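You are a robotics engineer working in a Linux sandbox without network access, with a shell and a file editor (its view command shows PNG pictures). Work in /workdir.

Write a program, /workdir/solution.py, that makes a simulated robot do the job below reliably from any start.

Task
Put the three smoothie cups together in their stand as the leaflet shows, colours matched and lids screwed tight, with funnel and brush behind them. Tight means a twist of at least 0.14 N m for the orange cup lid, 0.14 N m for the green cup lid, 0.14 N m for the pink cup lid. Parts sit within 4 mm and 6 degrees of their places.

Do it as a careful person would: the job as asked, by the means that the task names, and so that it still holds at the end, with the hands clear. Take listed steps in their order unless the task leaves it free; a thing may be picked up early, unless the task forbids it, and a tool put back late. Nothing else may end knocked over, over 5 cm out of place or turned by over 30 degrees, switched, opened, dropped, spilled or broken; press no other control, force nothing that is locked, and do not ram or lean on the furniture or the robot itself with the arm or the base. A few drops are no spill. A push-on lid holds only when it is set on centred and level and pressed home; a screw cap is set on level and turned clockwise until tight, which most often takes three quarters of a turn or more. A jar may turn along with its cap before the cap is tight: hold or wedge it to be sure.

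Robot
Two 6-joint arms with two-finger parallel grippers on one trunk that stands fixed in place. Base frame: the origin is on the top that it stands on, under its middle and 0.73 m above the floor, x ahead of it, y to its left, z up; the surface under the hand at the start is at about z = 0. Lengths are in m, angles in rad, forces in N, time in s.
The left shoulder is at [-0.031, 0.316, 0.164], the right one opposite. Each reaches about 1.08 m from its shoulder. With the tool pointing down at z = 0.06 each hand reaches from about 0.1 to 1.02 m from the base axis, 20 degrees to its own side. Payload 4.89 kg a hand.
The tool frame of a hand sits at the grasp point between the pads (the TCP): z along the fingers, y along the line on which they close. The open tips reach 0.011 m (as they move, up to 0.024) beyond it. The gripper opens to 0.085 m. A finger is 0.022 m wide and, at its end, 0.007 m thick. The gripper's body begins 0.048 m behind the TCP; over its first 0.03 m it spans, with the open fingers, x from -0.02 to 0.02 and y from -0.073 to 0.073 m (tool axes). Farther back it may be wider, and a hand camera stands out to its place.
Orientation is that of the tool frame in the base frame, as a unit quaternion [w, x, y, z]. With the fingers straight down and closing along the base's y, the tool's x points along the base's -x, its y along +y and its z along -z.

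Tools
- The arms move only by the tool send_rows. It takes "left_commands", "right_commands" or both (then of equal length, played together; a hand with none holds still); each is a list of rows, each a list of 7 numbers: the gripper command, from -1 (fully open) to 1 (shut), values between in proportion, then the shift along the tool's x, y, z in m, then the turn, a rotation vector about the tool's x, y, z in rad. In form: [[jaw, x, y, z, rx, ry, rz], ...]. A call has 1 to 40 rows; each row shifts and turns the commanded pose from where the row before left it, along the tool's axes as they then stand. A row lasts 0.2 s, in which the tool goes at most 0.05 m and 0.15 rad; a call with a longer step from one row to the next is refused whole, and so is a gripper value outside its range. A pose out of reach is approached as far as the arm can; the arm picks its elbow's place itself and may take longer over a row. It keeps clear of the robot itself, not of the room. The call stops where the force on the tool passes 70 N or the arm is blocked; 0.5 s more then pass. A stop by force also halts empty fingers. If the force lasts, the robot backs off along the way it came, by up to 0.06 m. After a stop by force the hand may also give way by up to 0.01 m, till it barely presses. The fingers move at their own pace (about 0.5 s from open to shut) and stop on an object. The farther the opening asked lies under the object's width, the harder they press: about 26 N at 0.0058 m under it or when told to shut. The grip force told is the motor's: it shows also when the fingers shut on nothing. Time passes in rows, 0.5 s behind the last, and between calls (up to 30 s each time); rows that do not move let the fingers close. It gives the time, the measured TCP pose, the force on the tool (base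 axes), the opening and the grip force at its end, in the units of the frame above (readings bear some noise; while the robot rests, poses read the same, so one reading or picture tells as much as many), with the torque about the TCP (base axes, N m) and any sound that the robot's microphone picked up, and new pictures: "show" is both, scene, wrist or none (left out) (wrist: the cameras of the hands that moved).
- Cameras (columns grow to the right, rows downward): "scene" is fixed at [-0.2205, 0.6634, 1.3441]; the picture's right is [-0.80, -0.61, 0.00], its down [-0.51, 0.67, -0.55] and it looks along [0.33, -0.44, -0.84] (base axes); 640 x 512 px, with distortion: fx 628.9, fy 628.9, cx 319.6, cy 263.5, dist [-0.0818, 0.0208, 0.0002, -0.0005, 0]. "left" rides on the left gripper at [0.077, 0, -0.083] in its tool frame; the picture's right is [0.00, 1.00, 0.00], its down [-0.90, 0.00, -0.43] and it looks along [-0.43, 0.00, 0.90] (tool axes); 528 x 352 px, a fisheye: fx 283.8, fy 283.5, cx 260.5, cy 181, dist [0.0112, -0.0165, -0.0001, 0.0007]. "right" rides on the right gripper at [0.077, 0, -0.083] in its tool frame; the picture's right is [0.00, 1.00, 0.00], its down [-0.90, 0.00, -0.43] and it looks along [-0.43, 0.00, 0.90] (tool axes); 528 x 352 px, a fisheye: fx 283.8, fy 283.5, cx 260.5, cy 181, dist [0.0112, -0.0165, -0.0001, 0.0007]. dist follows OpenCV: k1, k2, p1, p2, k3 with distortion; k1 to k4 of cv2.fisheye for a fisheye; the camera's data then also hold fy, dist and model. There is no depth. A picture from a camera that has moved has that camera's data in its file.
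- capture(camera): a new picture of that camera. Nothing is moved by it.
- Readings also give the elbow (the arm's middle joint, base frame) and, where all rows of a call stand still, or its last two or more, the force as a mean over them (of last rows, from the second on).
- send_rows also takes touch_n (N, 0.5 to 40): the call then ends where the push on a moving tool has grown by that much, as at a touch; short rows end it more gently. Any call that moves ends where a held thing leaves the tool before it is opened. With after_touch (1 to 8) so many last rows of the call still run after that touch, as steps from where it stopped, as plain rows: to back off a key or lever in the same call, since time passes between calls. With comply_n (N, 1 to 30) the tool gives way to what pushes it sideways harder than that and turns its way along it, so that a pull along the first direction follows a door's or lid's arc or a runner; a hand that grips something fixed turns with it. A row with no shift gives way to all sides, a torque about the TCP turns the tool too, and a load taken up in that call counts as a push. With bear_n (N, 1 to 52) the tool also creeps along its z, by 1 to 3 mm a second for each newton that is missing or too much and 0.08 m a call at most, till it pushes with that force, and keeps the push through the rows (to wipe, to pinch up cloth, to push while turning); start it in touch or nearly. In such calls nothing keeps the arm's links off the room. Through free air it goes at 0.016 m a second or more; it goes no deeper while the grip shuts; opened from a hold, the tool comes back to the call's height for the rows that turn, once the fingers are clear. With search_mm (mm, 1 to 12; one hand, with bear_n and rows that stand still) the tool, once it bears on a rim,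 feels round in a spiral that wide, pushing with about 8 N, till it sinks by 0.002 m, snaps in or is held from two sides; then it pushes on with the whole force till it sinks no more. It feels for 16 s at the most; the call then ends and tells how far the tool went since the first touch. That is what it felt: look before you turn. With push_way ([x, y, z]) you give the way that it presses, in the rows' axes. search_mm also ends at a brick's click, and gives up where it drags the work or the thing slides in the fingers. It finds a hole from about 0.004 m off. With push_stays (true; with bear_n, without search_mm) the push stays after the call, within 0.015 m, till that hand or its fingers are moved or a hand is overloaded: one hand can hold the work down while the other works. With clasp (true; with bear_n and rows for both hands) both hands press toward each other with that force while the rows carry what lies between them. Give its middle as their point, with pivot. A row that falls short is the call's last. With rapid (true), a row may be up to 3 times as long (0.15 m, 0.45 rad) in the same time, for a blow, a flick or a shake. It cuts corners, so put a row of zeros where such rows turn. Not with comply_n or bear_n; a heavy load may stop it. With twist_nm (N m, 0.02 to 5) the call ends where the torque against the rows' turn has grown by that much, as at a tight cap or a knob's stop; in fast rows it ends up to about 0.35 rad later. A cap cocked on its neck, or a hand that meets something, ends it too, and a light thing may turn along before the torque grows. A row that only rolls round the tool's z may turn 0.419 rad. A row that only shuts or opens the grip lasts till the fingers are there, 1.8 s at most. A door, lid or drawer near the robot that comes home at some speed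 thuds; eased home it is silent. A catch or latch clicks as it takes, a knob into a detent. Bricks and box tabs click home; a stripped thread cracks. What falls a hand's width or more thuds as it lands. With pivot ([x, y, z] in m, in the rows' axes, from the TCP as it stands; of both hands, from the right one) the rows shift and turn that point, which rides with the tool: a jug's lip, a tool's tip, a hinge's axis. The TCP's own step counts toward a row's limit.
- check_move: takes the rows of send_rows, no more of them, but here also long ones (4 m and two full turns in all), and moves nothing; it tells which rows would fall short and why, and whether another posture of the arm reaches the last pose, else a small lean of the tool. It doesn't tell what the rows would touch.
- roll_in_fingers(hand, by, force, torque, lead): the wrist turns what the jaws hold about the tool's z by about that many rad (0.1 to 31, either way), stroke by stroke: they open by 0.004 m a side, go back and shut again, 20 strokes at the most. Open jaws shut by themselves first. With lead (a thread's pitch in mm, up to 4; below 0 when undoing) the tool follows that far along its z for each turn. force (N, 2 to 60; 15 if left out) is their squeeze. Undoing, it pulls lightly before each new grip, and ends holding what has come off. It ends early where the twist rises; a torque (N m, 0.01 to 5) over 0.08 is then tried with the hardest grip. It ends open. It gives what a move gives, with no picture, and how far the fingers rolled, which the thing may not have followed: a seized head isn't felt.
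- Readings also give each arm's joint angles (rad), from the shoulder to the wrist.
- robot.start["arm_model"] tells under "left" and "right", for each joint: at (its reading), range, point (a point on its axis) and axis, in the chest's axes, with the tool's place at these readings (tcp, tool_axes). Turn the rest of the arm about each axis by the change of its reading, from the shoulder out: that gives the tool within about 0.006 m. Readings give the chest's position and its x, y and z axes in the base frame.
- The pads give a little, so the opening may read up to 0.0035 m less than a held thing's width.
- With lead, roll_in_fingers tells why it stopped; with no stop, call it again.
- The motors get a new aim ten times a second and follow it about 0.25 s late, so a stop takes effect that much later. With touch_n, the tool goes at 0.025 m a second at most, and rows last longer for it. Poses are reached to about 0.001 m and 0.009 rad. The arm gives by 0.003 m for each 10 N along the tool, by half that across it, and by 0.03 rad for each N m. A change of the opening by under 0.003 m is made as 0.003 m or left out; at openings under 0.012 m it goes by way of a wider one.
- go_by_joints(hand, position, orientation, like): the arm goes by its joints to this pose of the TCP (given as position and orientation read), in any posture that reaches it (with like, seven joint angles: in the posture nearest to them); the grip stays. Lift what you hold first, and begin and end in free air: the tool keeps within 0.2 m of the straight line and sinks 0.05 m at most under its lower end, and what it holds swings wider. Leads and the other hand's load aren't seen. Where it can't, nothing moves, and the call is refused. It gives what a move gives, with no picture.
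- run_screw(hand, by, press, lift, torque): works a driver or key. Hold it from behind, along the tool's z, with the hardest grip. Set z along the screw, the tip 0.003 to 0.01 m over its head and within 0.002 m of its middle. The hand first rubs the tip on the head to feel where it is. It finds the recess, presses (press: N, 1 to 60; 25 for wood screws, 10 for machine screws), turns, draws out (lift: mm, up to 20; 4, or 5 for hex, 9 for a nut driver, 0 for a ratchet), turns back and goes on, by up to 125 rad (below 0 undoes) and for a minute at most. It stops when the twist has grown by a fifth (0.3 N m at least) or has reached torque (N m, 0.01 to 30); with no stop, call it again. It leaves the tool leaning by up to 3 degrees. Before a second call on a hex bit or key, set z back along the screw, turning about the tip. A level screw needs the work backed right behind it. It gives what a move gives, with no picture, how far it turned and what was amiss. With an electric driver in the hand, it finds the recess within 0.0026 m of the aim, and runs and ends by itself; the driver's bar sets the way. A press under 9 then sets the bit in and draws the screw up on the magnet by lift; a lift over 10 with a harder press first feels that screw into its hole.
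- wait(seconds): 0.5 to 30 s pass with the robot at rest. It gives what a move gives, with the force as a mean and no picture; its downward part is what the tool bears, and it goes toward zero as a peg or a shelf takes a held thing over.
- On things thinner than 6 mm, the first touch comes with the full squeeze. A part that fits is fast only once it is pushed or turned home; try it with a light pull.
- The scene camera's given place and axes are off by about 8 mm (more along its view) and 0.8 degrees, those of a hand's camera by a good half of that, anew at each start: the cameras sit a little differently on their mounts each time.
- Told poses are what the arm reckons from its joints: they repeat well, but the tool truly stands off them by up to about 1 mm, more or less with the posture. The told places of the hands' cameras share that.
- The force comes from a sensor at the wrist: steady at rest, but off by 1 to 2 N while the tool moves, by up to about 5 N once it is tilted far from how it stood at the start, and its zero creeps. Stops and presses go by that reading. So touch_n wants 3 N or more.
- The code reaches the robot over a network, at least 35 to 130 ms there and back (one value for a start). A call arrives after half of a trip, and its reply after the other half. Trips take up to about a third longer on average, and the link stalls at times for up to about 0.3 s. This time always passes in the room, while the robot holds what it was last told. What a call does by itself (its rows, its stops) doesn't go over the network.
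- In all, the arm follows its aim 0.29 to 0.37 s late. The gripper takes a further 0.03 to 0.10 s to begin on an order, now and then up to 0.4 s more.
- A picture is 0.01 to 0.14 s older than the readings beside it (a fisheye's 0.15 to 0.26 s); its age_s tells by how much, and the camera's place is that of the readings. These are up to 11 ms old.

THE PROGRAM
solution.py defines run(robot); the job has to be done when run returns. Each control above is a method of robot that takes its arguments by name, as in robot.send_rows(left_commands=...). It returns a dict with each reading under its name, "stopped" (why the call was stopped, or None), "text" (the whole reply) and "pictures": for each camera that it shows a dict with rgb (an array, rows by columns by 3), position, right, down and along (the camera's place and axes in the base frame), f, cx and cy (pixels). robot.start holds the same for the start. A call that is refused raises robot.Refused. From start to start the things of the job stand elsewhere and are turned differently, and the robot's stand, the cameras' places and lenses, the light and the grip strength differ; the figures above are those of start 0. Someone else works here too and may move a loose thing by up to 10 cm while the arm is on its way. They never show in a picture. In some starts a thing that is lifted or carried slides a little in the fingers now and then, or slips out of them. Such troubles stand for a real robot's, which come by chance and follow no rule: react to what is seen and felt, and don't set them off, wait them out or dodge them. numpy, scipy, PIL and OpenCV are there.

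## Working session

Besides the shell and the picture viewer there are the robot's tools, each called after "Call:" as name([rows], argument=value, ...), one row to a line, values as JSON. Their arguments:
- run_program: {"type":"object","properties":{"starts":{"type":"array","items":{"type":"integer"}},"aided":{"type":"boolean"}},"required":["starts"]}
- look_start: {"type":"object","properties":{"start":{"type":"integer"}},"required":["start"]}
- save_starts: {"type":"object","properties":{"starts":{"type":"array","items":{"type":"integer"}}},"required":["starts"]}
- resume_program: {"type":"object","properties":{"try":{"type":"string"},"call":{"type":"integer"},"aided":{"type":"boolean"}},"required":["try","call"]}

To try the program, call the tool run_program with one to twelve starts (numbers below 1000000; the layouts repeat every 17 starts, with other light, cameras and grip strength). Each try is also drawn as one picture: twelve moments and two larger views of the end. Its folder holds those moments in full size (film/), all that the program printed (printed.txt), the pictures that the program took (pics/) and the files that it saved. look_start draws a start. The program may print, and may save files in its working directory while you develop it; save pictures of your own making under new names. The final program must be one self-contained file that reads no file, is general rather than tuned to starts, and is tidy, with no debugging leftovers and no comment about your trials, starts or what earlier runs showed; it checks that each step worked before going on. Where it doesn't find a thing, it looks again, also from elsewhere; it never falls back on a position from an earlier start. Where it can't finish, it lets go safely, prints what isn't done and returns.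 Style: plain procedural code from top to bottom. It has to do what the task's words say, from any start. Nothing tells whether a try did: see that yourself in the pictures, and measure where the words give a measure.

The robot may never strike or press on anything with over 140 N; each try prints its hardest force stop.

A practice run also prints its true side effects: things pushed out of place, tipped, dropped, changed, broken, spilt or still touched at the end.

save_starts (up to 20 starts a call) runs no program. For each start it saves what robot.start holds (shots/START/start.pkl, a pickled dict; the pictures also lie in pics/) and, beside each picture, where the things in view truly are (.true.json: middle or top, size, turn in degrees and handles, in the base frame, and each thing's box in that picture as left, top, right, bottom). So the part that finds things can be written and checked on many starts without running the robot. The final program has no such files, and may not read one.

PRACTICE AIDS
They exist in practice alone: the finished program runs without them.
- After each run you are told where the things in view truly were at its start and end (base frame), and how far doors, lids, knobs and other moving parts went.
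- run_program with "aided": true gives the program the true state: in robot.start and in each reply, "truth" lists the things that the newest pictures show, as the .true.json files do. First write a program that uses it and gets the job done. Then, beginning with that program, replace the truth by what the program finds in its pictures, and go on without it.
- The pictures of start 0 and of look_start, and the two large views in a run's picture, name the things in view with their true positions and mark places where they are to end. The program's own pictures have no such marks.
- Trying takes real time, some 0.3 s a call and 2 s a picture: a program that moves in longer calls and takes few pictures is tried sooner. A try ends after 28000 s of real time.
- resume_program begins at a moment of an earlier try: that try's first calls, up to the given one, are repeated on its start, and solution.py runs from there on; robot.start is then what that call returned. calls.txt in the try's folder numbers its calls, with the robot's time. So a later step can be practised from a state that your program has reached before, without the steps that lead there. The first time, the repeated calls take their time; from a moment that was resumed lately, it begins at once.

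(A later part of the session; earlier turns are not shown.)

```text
truly, at the end (base frame, m): smoothie cup stand middle [0.28, 0.001, 0.026], turned -90.0 degrees; orange smoothie cup middle [0.263, 0.092, 0.073], turned -130.0 degrees; mixing grid middle [0.262, 0.093, 0.123], turned 122.0 degrees; orange smoothie straw middle [0.263, 0.091, 0.107], turned -38.0 degrees; green smoothie cup middle [0.263, 0.001, 0.073], turned -98.0 degrees; mixing grid middle [0.264, 0.002, 0.123], turned -86.0 degrees; green smoothie straw middle [0.263, 0.001, 0.107], turned -57.0 degrees; pink smoothie cup middle [0.264, -0.088, 0.073], turned -147.0 degrees; mixing grid middle [0.264, -0.088, 0.123], turned -162.0 degrees; pink smoothie straw middle [0.263, -0.088, 0.107], turned -23.0 degrees; filling funnel middle [0.333, 0.046, 0.042], turned 2.0 degrees; straw brush middle [0.333, -0.044, 0.092], turned -68.0 degrees; orange cup lid middle [0.263, 0.092, 0.137], turned -174.0 degrees; green cup lid middle [0.263, 0.001, 0.137], turned -154.0 degrees; pink cup lid middle [0.264, -0.088, 0.137], turned -124.0 degrees; smoothie cup leaflet middle [0.609, 0.033, 0.133], turned -88.0 degrees
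  []
   touch p [0.2634 0.0928 0.1885] err [-0.5  0.3  0. ] F [ 0.3 -0.3  0.7] Tz 0.01 gap 0.0108 490.6 stopped in row 30 (right hand): the force on the tool changed by as much as was asked; the commanded pose now  []
   short by -0.0012
   placed orange straw off mm [ 0.  0. -1.] tilt 0
green straw plan ('right', array([ 0.3 ,  0.  , -0.96]), np.float64(0.26), np.float64(0.79), 1) 0.4s
   hover p [ 0.2268 -0.3792  0.2342] err [ 0.8 -0.3  0.1] F [0.  0.4 0.6] Tz 0.02 gap 0.0332 500.3  []
   down p [ 0.2271 -0.3793  0.1753] err [ 1.1 -0.4  0.2] F [0.1 0.  0.7] Tz 0.01 gap 0.0332 502.8  []
   grip p [ 0.227  -0.3793  0.1751] err [ 1.  -0.4 -0. ] F [0.  0.1 1. ] Tz 0.01 gap 0.0108 504.9  []
   in hand [-0.02    0.0003  0.0818] nominal [-0.0209  0.      0.0816]
   lift p [ 0.2269 -0.3791  0.2346] err [ 0.9 -0.2 -0.5] F [ 0.  -0.1  0.2] Tz -0.01 gap 0.0108 506.2  []
   above p [0.2658 0.0039 0.3462] err [-0.1 -0.   0.1] F [ 0.2 -0.6  0.2] Tz -0.04 gap 0.0108 511.1  []
   slide mm [-0.4  0.  -0. ] tilt 0
   near p [0.2655 0.004  0.3339] err [-0.8 -0.3 -0.3] F [ 0.2 -0.1  0.6] Tz -0.05 gap 0.0108 512.0  []
   touch p [0.2666 0.0048 0.1909] err [0.3 0.5 0. ] F [ 0.1 -0.2  1.6] Tz -0.03 gap 0.0108 518.9 stopped in row 30 (right hand): the force on the tool changed by as much as was asked; the commanded pose now  []
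   short by -0.0013
   placed green straw off mm [ 0.  0. -1.] tilt 0
pink straw plan ('right', array([ 0.15,  0.  , -0.99]), np.float64(6.02), np.float64(0.79), 1) 0.4s
   hover p [ 0.217  -0.3109  0.2335] err [2.  0.6 0.1] F [ 0.1  0.5 -0.1] Tz 0.01 gap 0.0332 527.2  []
   down p [ 0.2175 -0.3107  0.1742] err [ 2.5  0.8 -0.2] F [0.1 0.1 0.1] Tz 0.03 gap 0.0332 529.7  []
   grip p [ 0.2168 -0.311   0.1745] err [1.8 0.5 0.1] F [0.2 0.  0.1] Tz 0.0 gap 0.0108 531.6  []
   in hand [-0.0087 -0.0002  0.0831] nominal [-0.0104  0.      0.0827]
   lift p [ 0.2166 -0.311   0.234 ] err [ 1.6  0.5 -0.4] F [ 0.1  0.1 -0.6] Tz 0.01 gap 0.0108 532.9  []
   above p [ 0.2654 -0.0866  0.3455] err [0.9 0.9 0.1] F [ 0.1 -0.3 -0.2] Tz -0.03 gap 0.0108 536.4  []
   slide mm [-0.3  0.1 -0.1] tilt 0
   near p [ 0.2667 -0.0857  0.3339] err [1.2 0.8 0.4] F [ 0.1 -0.1  0.2] Tz -0.01 gap 0.0108 537.4  []
   touch p [ 0.2659 -0.0858  0.1902] err [0.4 0.7 0. ] F [0.6 0.  0.7] Tz -0.01 gap 0.0108 544.2 stopped in row 30 (right hand): the force on the tool changed by as much as was asked; the commanded pose now  []
   short by -0.0013
   placed pink straw off mm [ 0.  1. -1.] tilt 0

start 4: the program ran to its end; ended at 541 s after 231 calls; force stops 0; side effects: none; picture: runs/012_start4/film.png
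truly, at the start (base frame, m): smoothie cup stand middle [0.259, 0.213, 0.026], turned -97.0 degrees; orange smoothie cup middle [0.402, 0.544, 0.063], turned -89.0 degrees; mixing grid middle [0.3, 0.652, 0.021], turned -89.0 degrees; orange smoothie straw middle [0.218, -0.012, 0.091], turned -90.0 degrees; green smoothie cup middle [0.405, 0.444, 0.063], turned -89.0 degrees; mixing grid middle [0.222, 0.526, 0.021], turned -33.0 degrees; green smoothie straw middle [0.218, -0.152, 0.091], turned -90.0 degrees; pink smoothie cup middle [0.4, 0.644, 0.063], turned -89.0 degrees; mixing grid middle [0.303, 0.522, 0.021], turned -89.0 degrees; pink smoothie straw middle [0.218, -0.082, 0.091], turned -90.0 degrees; filling funnel middle [0.288, 0.435, 0.032], turned -3.0 degrees; straw brush middle [0.218, -0.222, 0.082], turned -90.0 degrees; orange cup lid middle [0.323, -0.222, 0.024], turned -90.0 degrees; green cup lid middle [0.323, -0.012, 0.024], turned -90.0 degrees; pink cup lid middle [0.373, -0.117, 0.024], turned -90.0 degrees; smoothie cup fittings tray middle [0.313, -0.117, 0.025], turned -90.0 degrees
truly, at the end (base frame, m): smoothie cup stand middle [0.259, 0.214, 0.026], turned -97.0 degrees; orange smoothie cup middle [0.253, 0.306, 0.073], turned -86.0 degrees; mixing grid middle [0.253, 0.307, 0.123], turned -74.0 degrees; orange smoothie straw middle [0.253, 0.305, 0.107], turned -74.0 degrees; green smoothie cup middle [0.244, 0.216, 0.073], turned 177.0 degrees; mixing grid middle [0.244, 0.215, 0.123], turned -11.0 degrees; green smoothie straw middle [0.243, 0.216, 0.107], turned -60.0 degrees; pink smoothie cup middle [0.233, 0.127, 0.073], turned -178.0 degrees; mixing grid middle [0.233, 0.126, 0.123], turned -98.0 degrees;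 pink smoothie straw middle [0.232, 0.127, 0.107], turned -75.0 degrees; filling funnel middle [0.318, 0.253, 0.042], turned -17.0 degrees; straw brush middle [0.307, 0.162, 0.092], turned -15.0 degrees; orange cup lid middle [0.253, 0.306, 0.137], turned -132.0 degrees; green cup lid middle [0.244, 0.216, 0.137], turned -162.0 degrees; pink cup lid middle [0.233, 0.127, 0.137], turned -152.0 degrees; smoothie cup fittings tray middle [0.313, -0.117, 0.025], turned -90.0 degrees
 0.0104 479.4  []
   touch p [0.2523 0.3044 0.1898] err [-0.1  0.3  0. ] F [-0.4  0.8  0.7] Tz 0.01 gap 0.0104 486.2 stopped in row 30 (right hand): the force on the tool changed by as much as was asked; the commanded pose now  []
   short by -0.0013
   placed orange straw off mm [-0.1 -0.4 -1. ] tilt 0
green straw plan ('right', array([-0.,  0., -1.]), np.float64(0.52), np.float64(1.05), 1) 0.5s
   hover p [ 0.2181 -0.1516  0.2319] err [ 0.1  0.4 -0.1] F [-0.1  0.4  0. ] Tz 0.01 gap 0.0337 494.8  []
   down p [ 0.2184 -0.1516  0.1725] err [ 0.4  0.4 -0.5] F [0.1 0.3 0.4] Tz 0.01 gap 0.0337 497.2  []
   grip p [ 0.2184 -0.1516  0.1727] err [ 0.4  0.4 -0.3] F [0.  0.1 0.7] Tz 0.01 gap 0.0107 499.2  []
   in hand [0.0006 0.0013 0.0817] nominal [0.    0.    0.082]
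   lift p [ 0.2179 -0.152   0.2332] err [-0.1  0.   0.2] F [-0.2  0.1 -0.5] Tz 0.01 gap 0.0107 500.6  []
   above p [0.2424 0.2163 0.3442] err [0.3 0.2 0.2] F [-0.2 -0.1 -0.3] Tz 0.01 gap 0.0107 504.5  []
   slide mm [-0.8 -1.9 -0.5] tilt 0
SLID green straw
   near p [0.2424 0.2161 0.332 ] err [0.4 0.3 0.8] F [-0.4  0.4  0.1] Tz 0.01 gap 0.0107 505.5  []
   touch p [0.2427 0.2161 0.1881] err [0.7 0.3 0. ] F [-0.1  0.3  1. ] Tz 0.01 gap 0.0107 512.3 stopped in row 30 (right hand): the force on the tool changed by as much as was asked; the commanded pose now  []
   short by -0.0011
   placed green straw off mm [ 0.9 -0.1 -1. ] tilt 0
pink straw plan ('right', array([-0.,  0., -1.]), np.float64(0.79), np.float64(1.05), 1) 0.5s
   hover p [ 0.2177 -0.0814  0.2315] err [-0.3  0.6 -0.5] F [-0.1  0.4  0.4] Tz 0.01 gap 0.0326 519.7  []
   down p [ 0.2179 -0.0815  0.1725] err [-0.1  0.5 -0.5] F [-0.3  0.4  0. ] Tz 0.0 gap 0.0326 522.1  []
   grip p [ 0.2179 -0.0814  0.1728] err [-0.1  0.6 -0.2] F [0.  0.2 0.5] Tz 0.01 gap 0.0104 524.0  []
   in hand [0.0004 0.0009 0.0818] nominal [0.    0.    0.082]
   lift p [ 0.2176 -0.0816  0.2329] err [-0.4  0.4 -0.1] F [-0.5  0.1 -0.4] Tz -0.01 gap 0.0104 525.3  []
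   above p [0.2312 0.127  0.3439] err [ 0.   0.3 -0.1] F [-0.3  0.2  0.2] Tz 0.02 gap 0.0104 528.6  []
   slide mm [-0.3 -0.6  0.1] tilt 0
   near p [0.2314 0.1272 0.3322] err [0.2 0.4 0.3] F [0.  0.3 0.3] Tz 0.01 gap 0.0104 529.5  []
   touch p [0.2323 0.1276 0.1886] err [1.1 0.8 0. ] F [0.2 0.6 0.9] Tz 0.01 gap 0.0104 536.4 stopped in row 30 (right hand): the force on the tool changed by as much as was asked; the commanded pose now  []
   short by -0.0013
   placed pink straw off mm [ 0.8  0.3 -1. ] tilt 0

start 5: the program ran to its end; ended at 586 s after 229 calls; force stops 0; side effects: none; picture: runs/012_start5/film.png
truly, at the start (base frame, m): smoothie cup stand middle [0.257, 0.092, 0.026], turned -84.0 degrees; orange smoothie cup middle [0.355, 0.415, 0.063], turned -90.0 degrees; mixing grid middle [0.255, 0.525, 0.021], turned -90.0 degrees; orange smoothie straw middle [0.192, -0.142, 0.091], turned -92.0 degrees; green smoothie cup middle [0.336, 0.332, 0.063], turned -176.0 degrees; mixing grid middle [0.098, 0.258, 0.016], turned -168.0 degrees; green smoothie straw middle [0.187, -0.282, 0.091], turned -92.0 degrees; pink smoothie cup middle [0.355, 0.515, 0.063], turned -90.0 degrees; mixing grid middle [0.255, 0.395, 0.021], turned -90.0 degrees; pink smoothie straw middle [0.189, -0.212, 0.091], turned -92.0 degrees; filling funnel middle [0.2, 0.315, 0.032], turned -90.0 degrees; straw brush middle [0.184, -0.352, 0.082], turned -92.0 degrees; orange cup lid middle [0.285, -0.341, 0.024], turned 4.0 degrees; green cup lid middle [0.297, -0.146, 0.024], turned -92.0 degrees; pink cup lid middle [0.343, -0.253, 0.024], turned -92.0 degrees; smoothie cup leaflet middle [0.545, 0.025, 0.133], turned -91.0 degrees
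truly, at the end (base frame, m): smoothie cup stand middle [0.256, 0.093, 0.026], turned -83.0 degrees; orange smoothie cup middle [0.229, 0.181, 0.073], turned -164.0 degrees; mixing grid middle [0.229, 0.18, 0.123], turned -156.0 degrees; orange smoothie straw middle [0.228, 0.181, 0.107], turned -77.0 degrees; green smoothie cup middle [0.24, 0.092, 0.073], turned 96.0 degrees; mixing grid middle [0.24, 0.093, 0.123], turned 37.0 degrees; green smoothie straw middle [0.24, 0.092, 0.107], turned 165.0 degrees; pink smoothie cup middle [0.251, 0.002, 0.073], turned 153.0 degrees; mixing grid middle [0.251, 0.003, 0.123], turned -117.0 degrees; pink smoothie straw middle [0.25, 0.002, 0.107], turned -77.0 degrees; filling funnel middle [0.304, 0.144, 0.042], turned 121.0 degrees; straw brush middle [0.314, 0.055, 0.092], turned -61.0 degrees; orange cup lid middle [0.229, 0.181, 0.137], turned -19.0 degrees; green cup lid middle [0.24, 0.092, 0.137], turned -150.0 degrees; pink cup lid middle [0.251, 0.002, 0.137], turned -135.0 degrees; smoothie cup leaflet middle [0.545, 0.025, 0.133], turned -91.0 degrees
F [0.5 0.1 0.2] Tz 0.0 gap 0.0108 520.6  []
   touch p [0.2285 0.181  0.1882] err [0.1 0.3 0. ] F [0.5 0.3 1.6] Tz 0.01 gap 0.0108 527.5 stopped in row 30 (right hand): the force on the tool changed by as much as was asked; the commanded pose now  []
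   short by -0.001
   placed orange straw off mm [-0.2  0.7 -1. ] tilt 0
green straw plan ('right', array([-0.,  0., -1.]), np.float64(2.88), np.float64(1.05), 1) 0.5s
   hover p [ 0.1868 -0.2818  0.2316] err [-0.2  0.2 -0.4] F [0.4 0.7 1. ] Tz 0.0 gap 0.0324 537.3  []
   down p [ 0.1866 -0.2815  0.1723] err [-0.4  0.5 -0.7] F [0.2 0.5 0.8] Tz 0.02 gap 0.0324 539.9  []
   grip p [ 0.1866 -0.2815  0.1724] err [-0.4  0.5 -0.6] F [0.2 0.2 1.6] Tz 0.01 gap 0.0108 541.8  []
   in hand [ 0.0003 -0.0003  0.0814] nominal [0.    0.    0.082]
   lift p [ 0.1869 -0.2819  0.2322] err [-0.1  0.1 -0.8] F [0.  0.8 0.2] Tz -0.01 gap 0.0108 543.1  []
   above p [0.2397 0.0907 0.3443] err [ 0.6 -0.2  0.3] F [0.9 0.6 1. ] Tz 0.01 gap 0.0104 548.3  []
   slide mm [0.6 0.7 1.9] tilt 0
SLID green straw
   near p [0.2399 0.0913 0.3333] err [ 0.3 -0.4 -0. ] F [0.1 0.6 1.7] Tz 0.01 gap 0.0104 549.3  []
   touch p [0.2404 0.0923 0.1899] err [0.8 0.6 0. ] F [0.1 1.8 2.1] Tz 0.01 gap 0.0104 556.2 stopped in row 30 (right hand): the force on the tool changed by as much as was asked; the commanded pose now  []
   short by -0.0014
   placed green straw off mm [ 0.9  1.1 -1. ] tilt 0
pink straw plan ('right', array([-0.,  0., -1.]), np.float64(0.52), np.float64(0.79), 1) 0.4s
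   hover p [ 0.1903 -0.2116  0.2312] err [ 0.3  0.4 -0.8] F [0.2 0.2 1.6] Tz 0.01 gap 0.0324 564.1  []
   down p [ 0.1907 -0.212   0.1722] err [ 0.7  0.  -0.8] F [0.9 0.3 1.2] Tz 0.01 gap 0.0324 566.7  []
   grip p [ 0.1907 -0.212   0.1724] err [ 0.7  0.  -0.6] F [0.9 0.3 1.7] Tz 0.0 gap 0.0108 568.7  []
   in hand [0.0005 0.0003 0.0814] nominal [0.    0.    0.082]
   lift p [ 0.1902 -0.2119  0.2325] err [ 0.2  0.1 -0.5] F [0.2 0.7 0.4] Tz -0.02 gap 0.0108 570.0  []
   above p [0.2501 0.0015 0.3435] err [ 0.  -0.1 -0.5] F [0.2 0.2 1. ] Tz 0.0 gap 0.0108 573.2  []
   slide mm [-0.2 -0.7  0.1] tilt 0
   near p [0.2504 0.0017 0.3313] err [ 0.1 -0.1 -0.2] F [1.1 0.8 1.2] Tz 0.01 gap 0.0108 574.1  []
   touch p [0.2512 0.0021 0.1886] err [0.9 0.3 0. ] F [1.3 1.3 2.3] Tz 0.02 gap 0.0108 581.0 stopped in row 30 (right hand): the force on the tool changed by as much as was asked; the commanded pose now  []
   short by -0.0009
   placed pink straw off mm [-0.1  0.4 -1. ] tilt 0

start 6: the program ran to its end; ended at 549 s after 232 calls; force stops 0; side effects: none; picture: runs/012_start6/film.png
truly, at the start (base frame, m): smoothie cup stand middle [0.336, 0.195, 0.026], turned -92.0 degrees; orange smoothie cup middle [0.412, 0.515, 0.063], turned -92.0 degrees; mixing grid middle [0.315, 0.628, 0.021], turned -92.0 degrees; orange smoothie straw middle [0.209, -0.048, 0.091], turned -89.0 degrees; green smoothie cup middle [0.409, 0.415, 0.063], turned -92.0 degrees; mixing grid middle [0.249, 0.565, 0.021], turned -92.0 degrees; green smoothie straw middle [0.212, -0.188, 0.091], turned -89.0 degrees; pink smoothie cup middle [0.415, 0.615, 0.063], turned -92.0 degrees; mixing grid middle [0.312, 0.498, 0.021], turned -92.0 degrees; pink smoothie straw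 middle [0.211, -0.118, 0.091], turned -89.0 degrees; filling funnel middle [0.254, 0.42, 0.032], turned -92.0 degrees; straw brush middle [0.214, -0.258, 0.082], turned -89.0 degrees; orange cup lid middle [0.319, -0.256, 0.024], turned -89.0 degrees; green cup lid middle [0.314, -0.046, 0.024], turned -89.0 degrees; pink cup lid middle [0.367, -0.15, 0.024], turned -89.0 degrees; feed hopper middle [0.465, 0.608, 0.767], turned 90.0 degrees
truly, at the end (base frame, m): smoothie cup stand middle [0.336, 0.195, 0.026], turned -92.0 degrees; orange smoothie cup middle [0.321, 0.286, 0.073], turned -173.0 degrees; mixing grid middle [0.321, 0.287, 0.123], turned -166.0 degrees; orange smoothie straw middle [0.321, 0.286, 0.107], turned -74.0 degrees; green smoothie cup middle [0.32, 0.197, 0.073], turned -163.0 degrees; mixing grid middle [0.32, 0.198, 0.123], turned 178.0 degrees; green smoothie straw middle [0.319, 0.197, 0.107], turned -59.0 degrees; pink smoothie cup middle [0.317, 0.107, 0.073], turned -164.0 degrees; mixing grid middle [0.318, 0.107, 0.123], turned -163.0 degrees; pink smoothie straw middle [0.317, 0.106, 0.107], turned -89.0 degrees; filling funnel middle [0.391, 0.239, 0.042], turned 86.0 degrees; straw brush middle [0.387, 0.149, 0.092], turned -44.0 degrees; orange cup lid middle [0.321, 0.286, 0.137], turned -124.0 degrees; green cup lid middle [0.32, 0.197, 0.137], turned -162.0 degrees; pink cup lid middle [0.317, 0.107, 0.137], turned -146.0 degrees; smoothie cup leaflet middle [0.597, 0.181, 0.133], turned -90.0 degrees
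86.8  []
   touch p [0.3224 0.2867 0.1887] err [-0.1  0.5  0. ] F [ 0.3 -0.4  1.5] Tz -0.01 gap 0.0108 493.6 stopped in row 30 (right hand): the force on the tool changed by as much as was asked; the commanded pose now  []
   short by -0.0006
   placed orange straw off mm [-1.2  0.5 -1. ] tilt 0
green straw plan ('right', array([-0.,  0., -1.]), np.float64(0.52), np.float64(1.05), 1) 0.4s
   hover p [ 0.2144 -0.1886  0.2309] err [ 2.4 -0.6 -1.1] F [ 0.3 -0.1  0.9] Tz -0.01 gap 0.0329 502.1  []
   down p [ 0.2144 -0.1886  0.1719] err [ 2.4 -0.6 -1.1] F [ 0.1 -0.5  0.7] Tz 0.0 gap 0.0329 504.6  []
   grip p [ 0.2143 -0.1886  0.172 ] err [ 2.3 -0.6 -1. ] F [ 0.2 -0.3  0.6] Tz 0.0 gap 0.0108 506.7  []
   in hand [0.0017 0.0002 0.081 ] nominal [0.    0.    0.082]
   lift p [ 0.2136 -0.189   0.2317] err [ 1.6 -1.  -1.3] F [ 0.4 -0.4 -0.2] Tz -0.02 gap 0.0108 508.0  []
   above p [0.319  0.1954 0.3436] err [-0.  -0.2 -0.4] F [ 0.1 -0.9  0.3] Tz -0.01 gap 0.0108 512.1  []
   slide mm [0.4 0.4 0.6] tilt 1
   near p [0.32   0.1974 0.3314] err [-0.1  0.  -0.2] F [ 0.1 -0.3  0.6] Tz -0.01 gap 0.0108 513.1  []
   touch p [0.3201 0.1978 0.1887] err [0.  0.4 0. ] F [ 0.4 -0.2  1.6] Tz 0.01 gap 0.0108 520.0 stopped in row 30 (right hand): the force on the tool changed by as much as was asked; the commanded pose now  []
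   short by -0.0009
   placed green straw off mm [-0.   1.4 -1. ] tilt 0
pink straw plan ('right', array([-0.,  0., -1.]), np.float64(0.79), np.float64(0.79), 1) 0.4s
   hover p [ 0.2126 -0.1186  0.2309] err [ 1.6 -0.6 -1.1] F [ 0.4 -0.2  0.2] Tz -0.02 gap 0.0329 527.6  []
   down p [ 0.2128 -0.1184  0.1722] err [ 1.8 -0.4 -0.8] F [ 0.3 -0.2  0.8] Tz -0.01 gap 0.0329 530.0  []
   grip p [ 0.2128 -0.1184  0.1723] err [ 1.8 -0.4 -0.7] F [ 0.2 -0.4  1.2] Tz 0.0 gap 0.0108 531.9  []
   in hand [0.0018 0.0009 0.0813] nominal [0.    0.    0.082]
   lift p [ 0.2125 -0.1185  0.2327] err [ 1.5 -0.5 -0.3] F [ 0.1 -0.3 -0.2] Tz -0.03 gap 0.0108 533.2  []
   above p [0.3168 0.1056 0.3438] err [ 0.9 -0.  -0.2] F [ 0.  -0.8  0.5] Tz -0.02 gap 0.0104 536.6  []
   slide mm [0.  0.  1.5] tilt 0
   near p [0.3175 0.1059 0.332 ] err [ 0.3 -1.1 -0.8] F [ 0.  -0.3  0.7] Tz 0.01 gap 0.0104 537.5  []
   touch p [0.318  0.1069 0.1897] err [ 0.8 -0.1  0. ] F [ 0.2 -0.5  1.4] Tz 0.0 gap 0.0104 544.3 stopped in row 30 (right hand): the force on the tool changed by as much as was asked; the commanded pose now  []
   short by -0.0011
   placed pink straw off mm [ 1.1  0.4 -1. ] tilt 0

start 7: the program ran to its end; ended at 552 s after 232 calls; force stops 0; side effects: none; picture: runs/012_start7/film.png
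truly, at the start (base frame, m): smoothie cup stand middle [0.294, 0.186, 0.026], turned -97.0 degrees; orange smoothie cup middle [0.405, 0.515, 0.063], turned -90.0 degrees; mixing grid middle [0.305, 0.625, 0.021], turned -90.0 degrees; orange smoothie straw middle [0.242, -0.036, 0.091], turned -100.0 degrees; green smoothie cup middle [0.405, 0.415, 0.063], turned -90.0 degrees; mixing grid middle [0.148, 0.505, 0.016], turned 82.0 degrees; green smoothie straw middle [0.218, -0.174, 0.091], turned -100.0 degrees; pink smoothie cup middle [0.405, 0.615, 0.063], turned -90.0 degrees; mixing grid middle [0.305, 0.495, 0.021], turned -90.0 degrees; pink smoothie straw middle [0.23, -0.105, 0.091], turned -100.0 degrees; filling funnel middle [0.25, 0.415, 0.032], turned -90.0 degrees; straw brush middle [0.207, -0.243, 0.082], turned -100.0 degrees; orange cup lid middle [0.31, -0.261, 0.024], turned -100.0 degrees; green cup lid middle [0.346, -0.054, 0.024], turned -100.0 degrees; pink cup lid middle [0.377, -0.166, 0.024], turned -100.0 degrees; feed hopper middle [0.465, 0.608, 0.767], turned 90.0 degrees
truly, at the end (base frame, m): smoothie cup stand middle [0.294, 0.187, 0.026], turned -97.0 degrees; orange smoothie cup middle [0.289, 0.279, 0.073], turned -87.0 degrees; mixing grid middle [0.29, 0.279, 0.123], turned -147.0 degrees; orange smoothie straw middle [0.288, 0.279, 0.107], turned -86.0 degrees; green smoothie cup middle [0.277, 0.19, 0.073], turned -168.0 degrees; mixing grid middle [0.278, 0.19, 0.123], turned 95.0 degrees; green smoothie straw middle [0.277, 0.19, 0.107], turned -70.0 degrees; pink smoothie cup middle [0.266, 0.101, 0.073], turned -166.0 degrees; mixing grid middle [0.267, 0.101, 0.123], turned -165.0 degrees; pink smoothie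 straw middle [0.266, 0.101, 0.107], turned -85.0 degrees; filling funnel middle [0.351, 0.225, 0.042], turned -92.0 degrees; straw brush middle [0.341, 0.136, 0.092], turned -40.0 degrees; orange cup lid middle [0.289, 0.279, 0.137], turned -127.0 degrees; green cup lid middle [0.277, 0.19, 0.137], turned -162.0 degrees; pink cup lid middle [0.266, 0.101, 0.137], turned -144.0 degrees; smoothie cup leaflet middle [0.608, 0.213, 0.133], turned -91.0 degrees
 0.02 gap 0.0108 488.3  []
   touch p [0.2888 0.2793 0.1886] err [0.4 0.4 0. ] F [ 0.5 -0.2  0.4] Tz 0.02 gap 0.0108 495.2 stopped in row 30 (right hand): the force on the tool changed by as much as was asked; the commanded pose now  []
   short by -0.0014
   placed orange straw off mm [-0.1  0.6 -1. ] tilt 0
green straw plan ('right', array([-0.,  0., -1.]), np.float64(0.52), np.float64(1.05), 1) 0.5s
   hover p [ 0.2187 -0.1744  0.2314] err [ 0.7 -0.4 -0.6] F [ 0.   0.2 -0.5] Tz 0.02 gap 0.0329 503.9  []
   down p [ 0.2182 -0.1737  0.1725] err [ 0.2  0.3 -0.5] F [-0.1  0.4 -0.3] Tz 0.02 gap 0.0329 506.3  []
   grip p [ 0.2181 -0.1737  0.1726] err [ 0.1  0.3 -0.4] F [-0.2 -0.1 -0.1] Tz 0.01 gap 0.0108 508.3  []
   in hand [-0.0002 -0.0003  0.0816] nominal [0.    0.    0.082]
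   lift p [ 0.2177 -0.174   0.2328] err [-0.3  0.  -0.2] F [-0.1  0.2 -1. ] Tz 0.01 gap 0.0108 509.6  []
   above p [0.2772 0.1891 0.344 ] err [0.1 0.  0. ] F [ 0.  -0.1 -0.6] Tz 0.01 gap 0.0108 514.4  []
   slide mm [-0.3  1.  -0.6] tilt 0
   near p [0.2769 0.1888 0.331 ] err [ 0.   0.2 -0. ] F [-0.1  0.4  0. ] Tz 0.02 gap 0.0108 515.3  []
   touch p [0.2775 0.1889 0.1881] err [0.6 0.3 0. ] F [0.4 0.  0.3] Tz 0.02 gap 0.0108 522.2 stopped in row 30 (right hand): the force on the tool changed by as much as was asked; the commanded pose now  []
   short by -0.0009
   placed green straw off mm [-0.1  0.9 -1. ] tilt 0
pink straw plan ('right', array([-0.,  0., -1.]), np.float64(0.79), np.float64(1.05), 1) 0.4s
   hover p [ 0.2303 -0.1048  0.2315] err [ 0.3  0.2 -0.5] F [ 0.3 -0.1 -0.3] Tz 0.01 gap 0.0329 529.7  []
   down p [ 0.2304 -0.1051  0.1725] err [ 0.4 -0.1 -0.5] F [-0.1 -0.1 -0.2] Tz 0.01 gap 0.0329 532.1  []
   grip p [ 0.2304 -0.1051  0.1727] err [ 0.4 -0.1 -0.3] F [0.  0.  0.3] Tz 0.02 gap 0.0108 534.2  []
   in hand [0.0003 0.0002 0.0817] nominal [0.    0.    0.082]
   lift p [ 0.2302 -0.1053  0.233 ] err [ 0.2 -0.3  0. ] F [-0.1  0.  -0.6] Tz 0.0 gap 0.0108 535.6  []
   above p [0.2657 0.0995 0.344 ] err [-0.5 -0.2  0. ] F [-0.2 -0.2 -0.4] Tz 0.01 gap 0.0108 538.9  []
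   slide mm [0.3 0.2 0.3] tilt 0
   near p [0.2663 0.1004 0.3322] err [-0.1  0.2  0.2] F [-0.1  0.3 -0.3] Tz 0.01 gap 0.0108 539.9  []
   touch p [0.2668 0.1013 0.1884] err [0.4 1.1 0. ] F [0.1 0.4 0.4] Tz 0.01 gap 0.0108 546.8 stopped in row 30 (right hand): the force on the tool changed by as much as was asked; the commanded pose now  []
   short by -0.0016
   placed pink straw off mm [-0.2  1.3 -1. ] tilt 0

start 8: the program ran to its end; ended at 536 s after 232 calls; force stops 0; side effects: none; picture: runs/012_start8/film.png
truly, at the start (base frame, m): smoothie cup stand middle [0.316, 0.088, 0.026], turned -101.0 degrees; orange smoothie cup middle [0.404, 0.42, 0.063], turned -89.0 degrees; mixing grid middle [0.303, 0.529, 0.021], turned -89.0 degrees; orange smoothie straw middle [0.227, -0.138, 0.091], turned -94.0 degrees; green smoothie cup middle [0.405, 0.32, 0.063], turned -89.0 degrees; mixing grid middle [0.161, 0.302, 0.016], turned -72.0 degrees; green smoothie straw middle [0.218, -0.278, 0.091], turned -94.0 degrees; pink smoothie cup middle [0.403, 0.52, 0.063], turned -89.0 degrees; mixing grid middle [0.319, 0.42, 0.021], turned 168.0 degrees; pink smoothie straw middle [0.222, -0.208, 0.091], turned -94.0 degrees; filling funnel middle [0.25, 0.318, 0.032], turned -89.0 degrees; straw brush middle [0.214, -0.347, 0.082], turned -94.0 degrees; orange cup lid middle [0.318, -0.354, 0.024], turned -94.0 degrees; green cup lid middle [0.332, -0.144, 0.024], turned -94.0 degrees; pink cup lid middle [0.375, -0.252, 0.024], turned -94.0 degrees; smoothie cup leaflet middle [0.607, 0.104, 0.133], turned -87.0 degrees
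truly, at the end (base frame, m): smoothie cup stand middle [0.316, 0.088, 0.026], turned -101.0 degrees; orange smoothie cup middle [0.317, 0.181, 0.073], turned -173.0 degrees; mixing grid middle [0.318, 0.181, 0.123], turned -166.0 degrees; orange smoothie straw middle [0.317, 0.181, 0.107], turned -65.0 degrees; green smoothie cup middle [0.3, 0.092, 0.073], turned -177.0 degrees; mixing grid middle [0.301, 0.092, 0.123], turned -20.0 degrees; green smoothie straw middle [0.299, 0.092, 0.107], turned -49.0 degrees; pink smoothie cup middle [0.282, 0.004, 0.073], turned -179.0 degrees; mixing grid middle [0.282, 0.004, 0.123], turned 95.0 degrees; pink smoothie straw middle [0.282, 0.003, 0.107], turned -63.0 degrees; filling funnel middle [0.377, 0.123, 0.042], turned -74.0 degrees; straw brush middle [0.359, 0.033, 0.092], turned -49.0 degrees; orange cup lid middle [0.317, 0.181, 0.137], turned -103.0 degrees; green cup lid middle [0.3, 0.092, 0.137], turned -163.0 degrees; pink cup lid middle [0.282, 0.004, 0.137], turned -139.0 degrees; smoothie cup leaflet middle [0.607, 0.104, 0.133], turned -87.0 degrees
.0108 473.6  []
   touch p [0.3169 0.181  0.189 ] err [-0.2  0.4  0. ] F [0.5 0.1 1. ] Tz 0.0 gap 0.0108 480.4 stopped in row 30 (right hand): the force on the tool changed by as much as was asked; the commanded pose now  []
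   short by -0.0006
   placed orange straw off mm [ 0.5  1.4 -1. ] tilt 0
green straw plan ('right', array([-0.,  0., -1.]), np.float64(0.0), np.float64(0.79), 1) 0.4s
   hover p [ 0.2196 -0.2787  0.2316] err [ 1.6 -0.7 -0.4] F [ 0.3 -0.3  0.4] Tz -0.02 gap 0.0324 489.8  []
   down p [ 0.2193 -0.2787  0.1723] err [ 1.3 -0.7 -0.7] F [0.1 0.2 0.6] Tz -0.01 gap 0.0324 492.1  []
   grip p [ 0.2193 -0.2788  0.1733] err [ 1.3 -0.8  0.3] F [0.2 0.2 0.2] Tz 0.01 gap 0.0108 494.0  []
   in hand [ 0.001  -0.0002  0.0823] nominal [0.    0.    0.082]
   lift p [ 0.2187 -0.2787  0.233 ] err [ 0.7 -0.7  0. ] F [0.  0.3 0.1] Tz -0.01 gap 0.0108 495.2  []
   above p [0.2991 0.0911 0.3433] err [-0.2 -0.1 -0.7] F [-0.2 -0.3  0. ] Tz -0.01 gap 0.0108 499.9  []
   slide mm [-0.1  0.7 -0. ] tilt 0
   near p [0.2996 0.0914 0.3319] err [-0.4 -0.5 -0.4] F [-0.3  0.  -0.1] Tz 0.0 gap 0.0108 500.8  []
   touch p [0.3    0.0925 0.1894] err [0.  0.6 0. ] F [-0.1 -0.2  0.8] Tz -0.02 gap 0.0108 507.7 stopped in row 30 (right hand): the force on the tool changed by as much as was asked; the commanded pose now  []
   short by -0.0009
   placed green straw off mm [-0.3  0.8 -1. ] tilt 0
pink straw plan ('right', array([-0.,  0., -1.]), np.float64(0.26), np.float64(0.79), 1) 0.4s
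   hover p [ 0.2228 -0.208   0.2319] err [ 0.8 -0.  -0.1] F [ 0.2  0.1 -0.4] Tz 0.0 gap 0.0328 515.1  []
   down p [ 0.2228 -0.2084  0.1731] err [ 0.8 -0.4  0.1] F [-0.3 -0.1  0.6] Tz -0.02 gap 0.0324 517.4  []
   grip p [ 0.2228 -0.2084  0.1727] err [ 0.8 -0.4 -0.3] F [-0.7 -0.1  0.7] Tz -0.03 gap 0.0108 519.5  []
   in hand [0.0007 0.0003 0.0817] nominal [0.    0.    0.082]
   lift p [ 0.2222 -0.2089  0.2327] err [ 0.2 -0.9 -0.3] F [-0.1 -0.3  0.7] Tz -0.03 gap 0.0108 520.8  []
   above p [0.2822 0.0026 0.3438] err [ 0.1 -0.3 -0.2] F [-0.1 -0.2  0. ] Tz -0.03 gap 0.0108 523.8  []
   slide mm [-0.7  0.2  0.1] tilt 0
   near p [0.2821 0.0027 0.3318] err [-0.  -0.2  0. ] F [-0.5  0.   0.3] Tz 0.0 gap 0.0108 524.7  []
   touch p [0.2826 0.0033 0.1887] err [0.5 0.4 0. ] F [-0.3  0.6  0.8] Tz 0.01 gap 0.0108 531.5 stopped in row 30 (right hand): the force on the tool changed by as much as was asked; the commanded pose now  []
   short by -0.0011
   placed pink straw off mm [-0.1  0.1 -1. ] tilt 0

start 9: the program ran to its end; ended at 568 s after 240 calls; force stops 0; side effects: none; picture: runs/012_start9/film.png
truly, at the start (base frame, m): smoothie cup stand middle [0.263, 0.134, 0.026], turned -87.0 degrees; orange smoothie cup middle [0.355, 0.465, 0.063], turned -90.0 degrees; mixing grid middle [0.262, 0.548, 0.021], turned 16.0 degrees; orange smoothie straw middle [0.172, -0.097, 0.091], turned -86.0 degrees; green smoothie cup middle [0.355, 0.365, 0.063], turned -90.0 degrees; mixing grid middle [0.1, 0.541, 0.016], turned -89.0 degrees; green smoothie straw middle [0.182, -0.236, 0.091], turned -86.0 degrees; pink smoothie cup middle [0.355, 0.565, 0.063], turned -90.0 degrees; mixing grid middle [0.255, 0.445, 0.021], turned -90.0 degrees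; pink smoothie straw middle [0.177, -0.166, 0.091], turned -86.0 degrees; filling funnel middle [0.223, 0.353, 0.032], turned -172.0 degrees; straw brush middle [0.186, -0.306, 0.082], turned -86.0 degrees; orange cup lid middle [0.291, -0.299, 0.024], turned -86.0 degrees; green cup lid middle [0.284, -0.078, 0.024], turned 87.0 degrees; pink cup lid middle [0.334, -0.191, 0.024], turned -86.0 degrees; smoothie cup fittings tray middle [0.274, -0.195, 0.025], turned -86.0 degrees
truly, at the end (base frame, m): smoothie cup stand middle [0.263, 0.133, 0.026], turned -86.0 degrees; orange smoothie cup middle [0.24, 0.222, 0.073], turned -164.0 degrees; mixing grid middle [0.24, 0.223, 0.123], turned -57.0 degrees; orange smoothie straw middle [0.24, 0.222, 0.107], turned -71.0 degrees; green smoothie cup middle [0.247, 0.132, 0.073], turned -163.0 degrees; mixing grid middle [0.248, 0.133, 0.123], turned -146.0 degrees; green smoothie straw middle [0.247, 0.132, 0.107], turned -41.0 degrees; pink smoothie cup middle [0.254, 0.043, 0.073], turned -164.0 degrees; mixing grid middle [0.254, 0.043, 0.123], turned -137.0 degrees; pink smoothie straw middle [0.253, 0.042, 0.107], turned -71.0 degrees; filling funnel middle [0.313, 0.181, 0.042], turned 23.0 degrees; straw brush middle [0.32, 0.092, 0.092], turned -57.0 degrees; orange cup lid middle [0.24, 0.222, 0.137], turned -115.0 degrees; green cup lid middle [0.247, 0.132, 0.137], turned 17.0 degrees; pink cup lid middle [0.254, 0.043, 0.137], turned -143.0 degrees; smoothie cup leaflet middle [0.545, 0.156, 0.133], turned -90.0 degrees
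p 0.0109 506.4  []
   touch p [0.2401 0.2218 0.1886] err [0.3 0.1 0. ] F [-0.2 -0.2  1.3] Tz 0.02 gap 0.0109 513.2 stopped in row 30 (right hand): the force on the tool changed by as much as was asked; the commanded pose now  []
   short by -0.001
   placed orange straw off mm [ 0.2  0.4 -1. ] tilt 0
green straw plan ('right', array([-0.,  0., -1.]), np.float64(0.26), np.float64(1.05), 1) 0.4s
   hover p [ 0.1809 -0.2366  0.2319] err [-1.1  0.4 -0.1] F [-0.4  0.4  0.3] Tz 0.01 gap 0.0333 522.1  []
   down p [ 0.181  -0.2365  0.1732] err [-1.   0.5  0.2] F [-0.2  0.1  0.1] Tz 0.01 gap 0.0333 524.4  []
   grip p [ 0.1809 -0.2366  0.1733] err [-1.1  0.4  0.3] F [ 0.  -0.2  0.4] Tz 0.01 gap 0.0109 526.4  []
   in hand [-0.0009 -0.0008  0.0823] nominal [0.    0.    0.082]
   lift p [ 0.1804 -0.2371  0.2327] err [-1.6 -0.1 -0.3] F [ 0.   0.  -0.8] Tz 0.0 gap 0.0109 527.7  []
   above p [0.2464 0.1316 0.3437] err [ 0.4 -0.2 -0.3] F [ 0.4 -0.1  0.1] Tz 0.01 gap 0.0109 532.1  []
   slide mm [0.2 0.3 0.4] tilt 0
   near p [0.246  0.1306 0.3325] err [ 0.3 -0.6 -0.2] F [-0.5  0.5  0.1] Tz 0.0 gap 0.0109 533.0  []
   touch p [0.2464 0.1315 0.1895] err [0.7 0.3 0. ] F [-0.6  0.   0.9] Tz 0.01 gap 0.0109 539.8 stopped in row 30 (right hand): the force on the tool changed by as much as was asked; the commanded pose now  []
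   short by -0.0012
   placed green straw off mm [ 1.   0.2 -1. ] tilt 0
pink straw plan ('right', array([-0.,  0., -1.]), np.float64(0.52), np.float64(0.79), 1) 0.4s
   hover p [ 0.1763 -0.1668  0.2316] err [-0.7  0.2 -0.4] F [0.5 0.  0.1] Tz 0.0 gap 0.0333 547.1  []
   down p [ 0.1764 -0.1672  0.1732] err [-0.6 -0.2  0.2] F [-0.3  0.3 -0.1] Tz 0.01 gap 0.0333 549.4  []
   grip p [ 0.1763 -0.1674  0.1732] err [-0.7 -0.4  0.2] F [-0.7  0.4  0.2] Tz 0.01 gap 0.0109 551.2  []
   in hand [-0.0013  0.      0.0822] nominal [0.    0.    0.082]
   lift p [ 0.1761 -0.1671  0.2328] err [-0.9 -0.1 -0.2] F [-0.4 -0.2 -0.8] Tz 0.01 gap 0.0109 552.4  []
   above p [0.2529 0.0416 0.3439] err [ 0.6 -0.4 -0.1] F [-0.4 -0.3 -0.4] Tz 0.0 gap 0.0109 555.5  []
   slide mm [ 0.8 -0.2 -0.3] tilt 0
   near p [0.2527 0.0408 0.3313] err [ 0.8 -0.9 -0.6] F [-0.2  0.3  0.3] Tz 0.01 gap 0.0109 556.3  []
   touch p [0.2528 0.0414 0.1895] err [ 0.9 -0.3  0. ] F [0.  0.1 0.5] Tz 0.01 gap 0.0109 563.1 stopped in row 30 (right hand): the force on the tool changed by as much as was asked; the commanded pose now  []
   short by -0.0004
   placed pink straw off mm [ 0.7 -0.  -1. ] tilt 0

start 10: the program ran to its end; ended at 604 s after 266 calls; force stops 0; side effects: none; picture: runs/012_start10/film.png
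truly, at the start (base frame, m): smoothie cup stand middle [0.335, 0.066, 0.026], turned 3.0 degrees; orange smoothie cup middle [0.411, 0.415, 0.063], turned -91.0 degrees; mixing grid middle [0.313, 0.527, 0.021], turned -91.0 degrees; orange smoothie straw middle [0.22, -0.124, 0.091], turned -95.0 degrees; green smoothie cup middle [0.409, 0.315, 0.063], turned -91.0 degrees; mixing grid middle [0.092, 0.315, 0.016], turned 179.0 degrees; green smoothie straw middle [0.207, -0.264, 0.091], turned -95.0 degrees; pink smoothie cup middle [0.413, 0.515, 0.063], turned -91.0 degrees; mixing grid middle [0.31, 0.397, 0.021], turned -91.0 degrees; pink smoothie straw middle [0.213, -0.194, 0.091], turned -95.0 degrees; filling funnel middle [0.254, 0.318, 0.032], turned -91.0 degrees; straw brush middle [0.2, -0.333, 0.082], turned -95.0 degrees; orange cup lid middle [0.305, -0.343, 0.024], turned -95.0 degrees; green cup lid middle [0.324, -0.134, 0.024], turned -95.0 degrees; pink cup lid middle [0.364, -0.243, 0.024], turned -95.0 degrees; smoothie cup parts tray middle [0.336, 0.417, 0.005], turned -91.0 degrees
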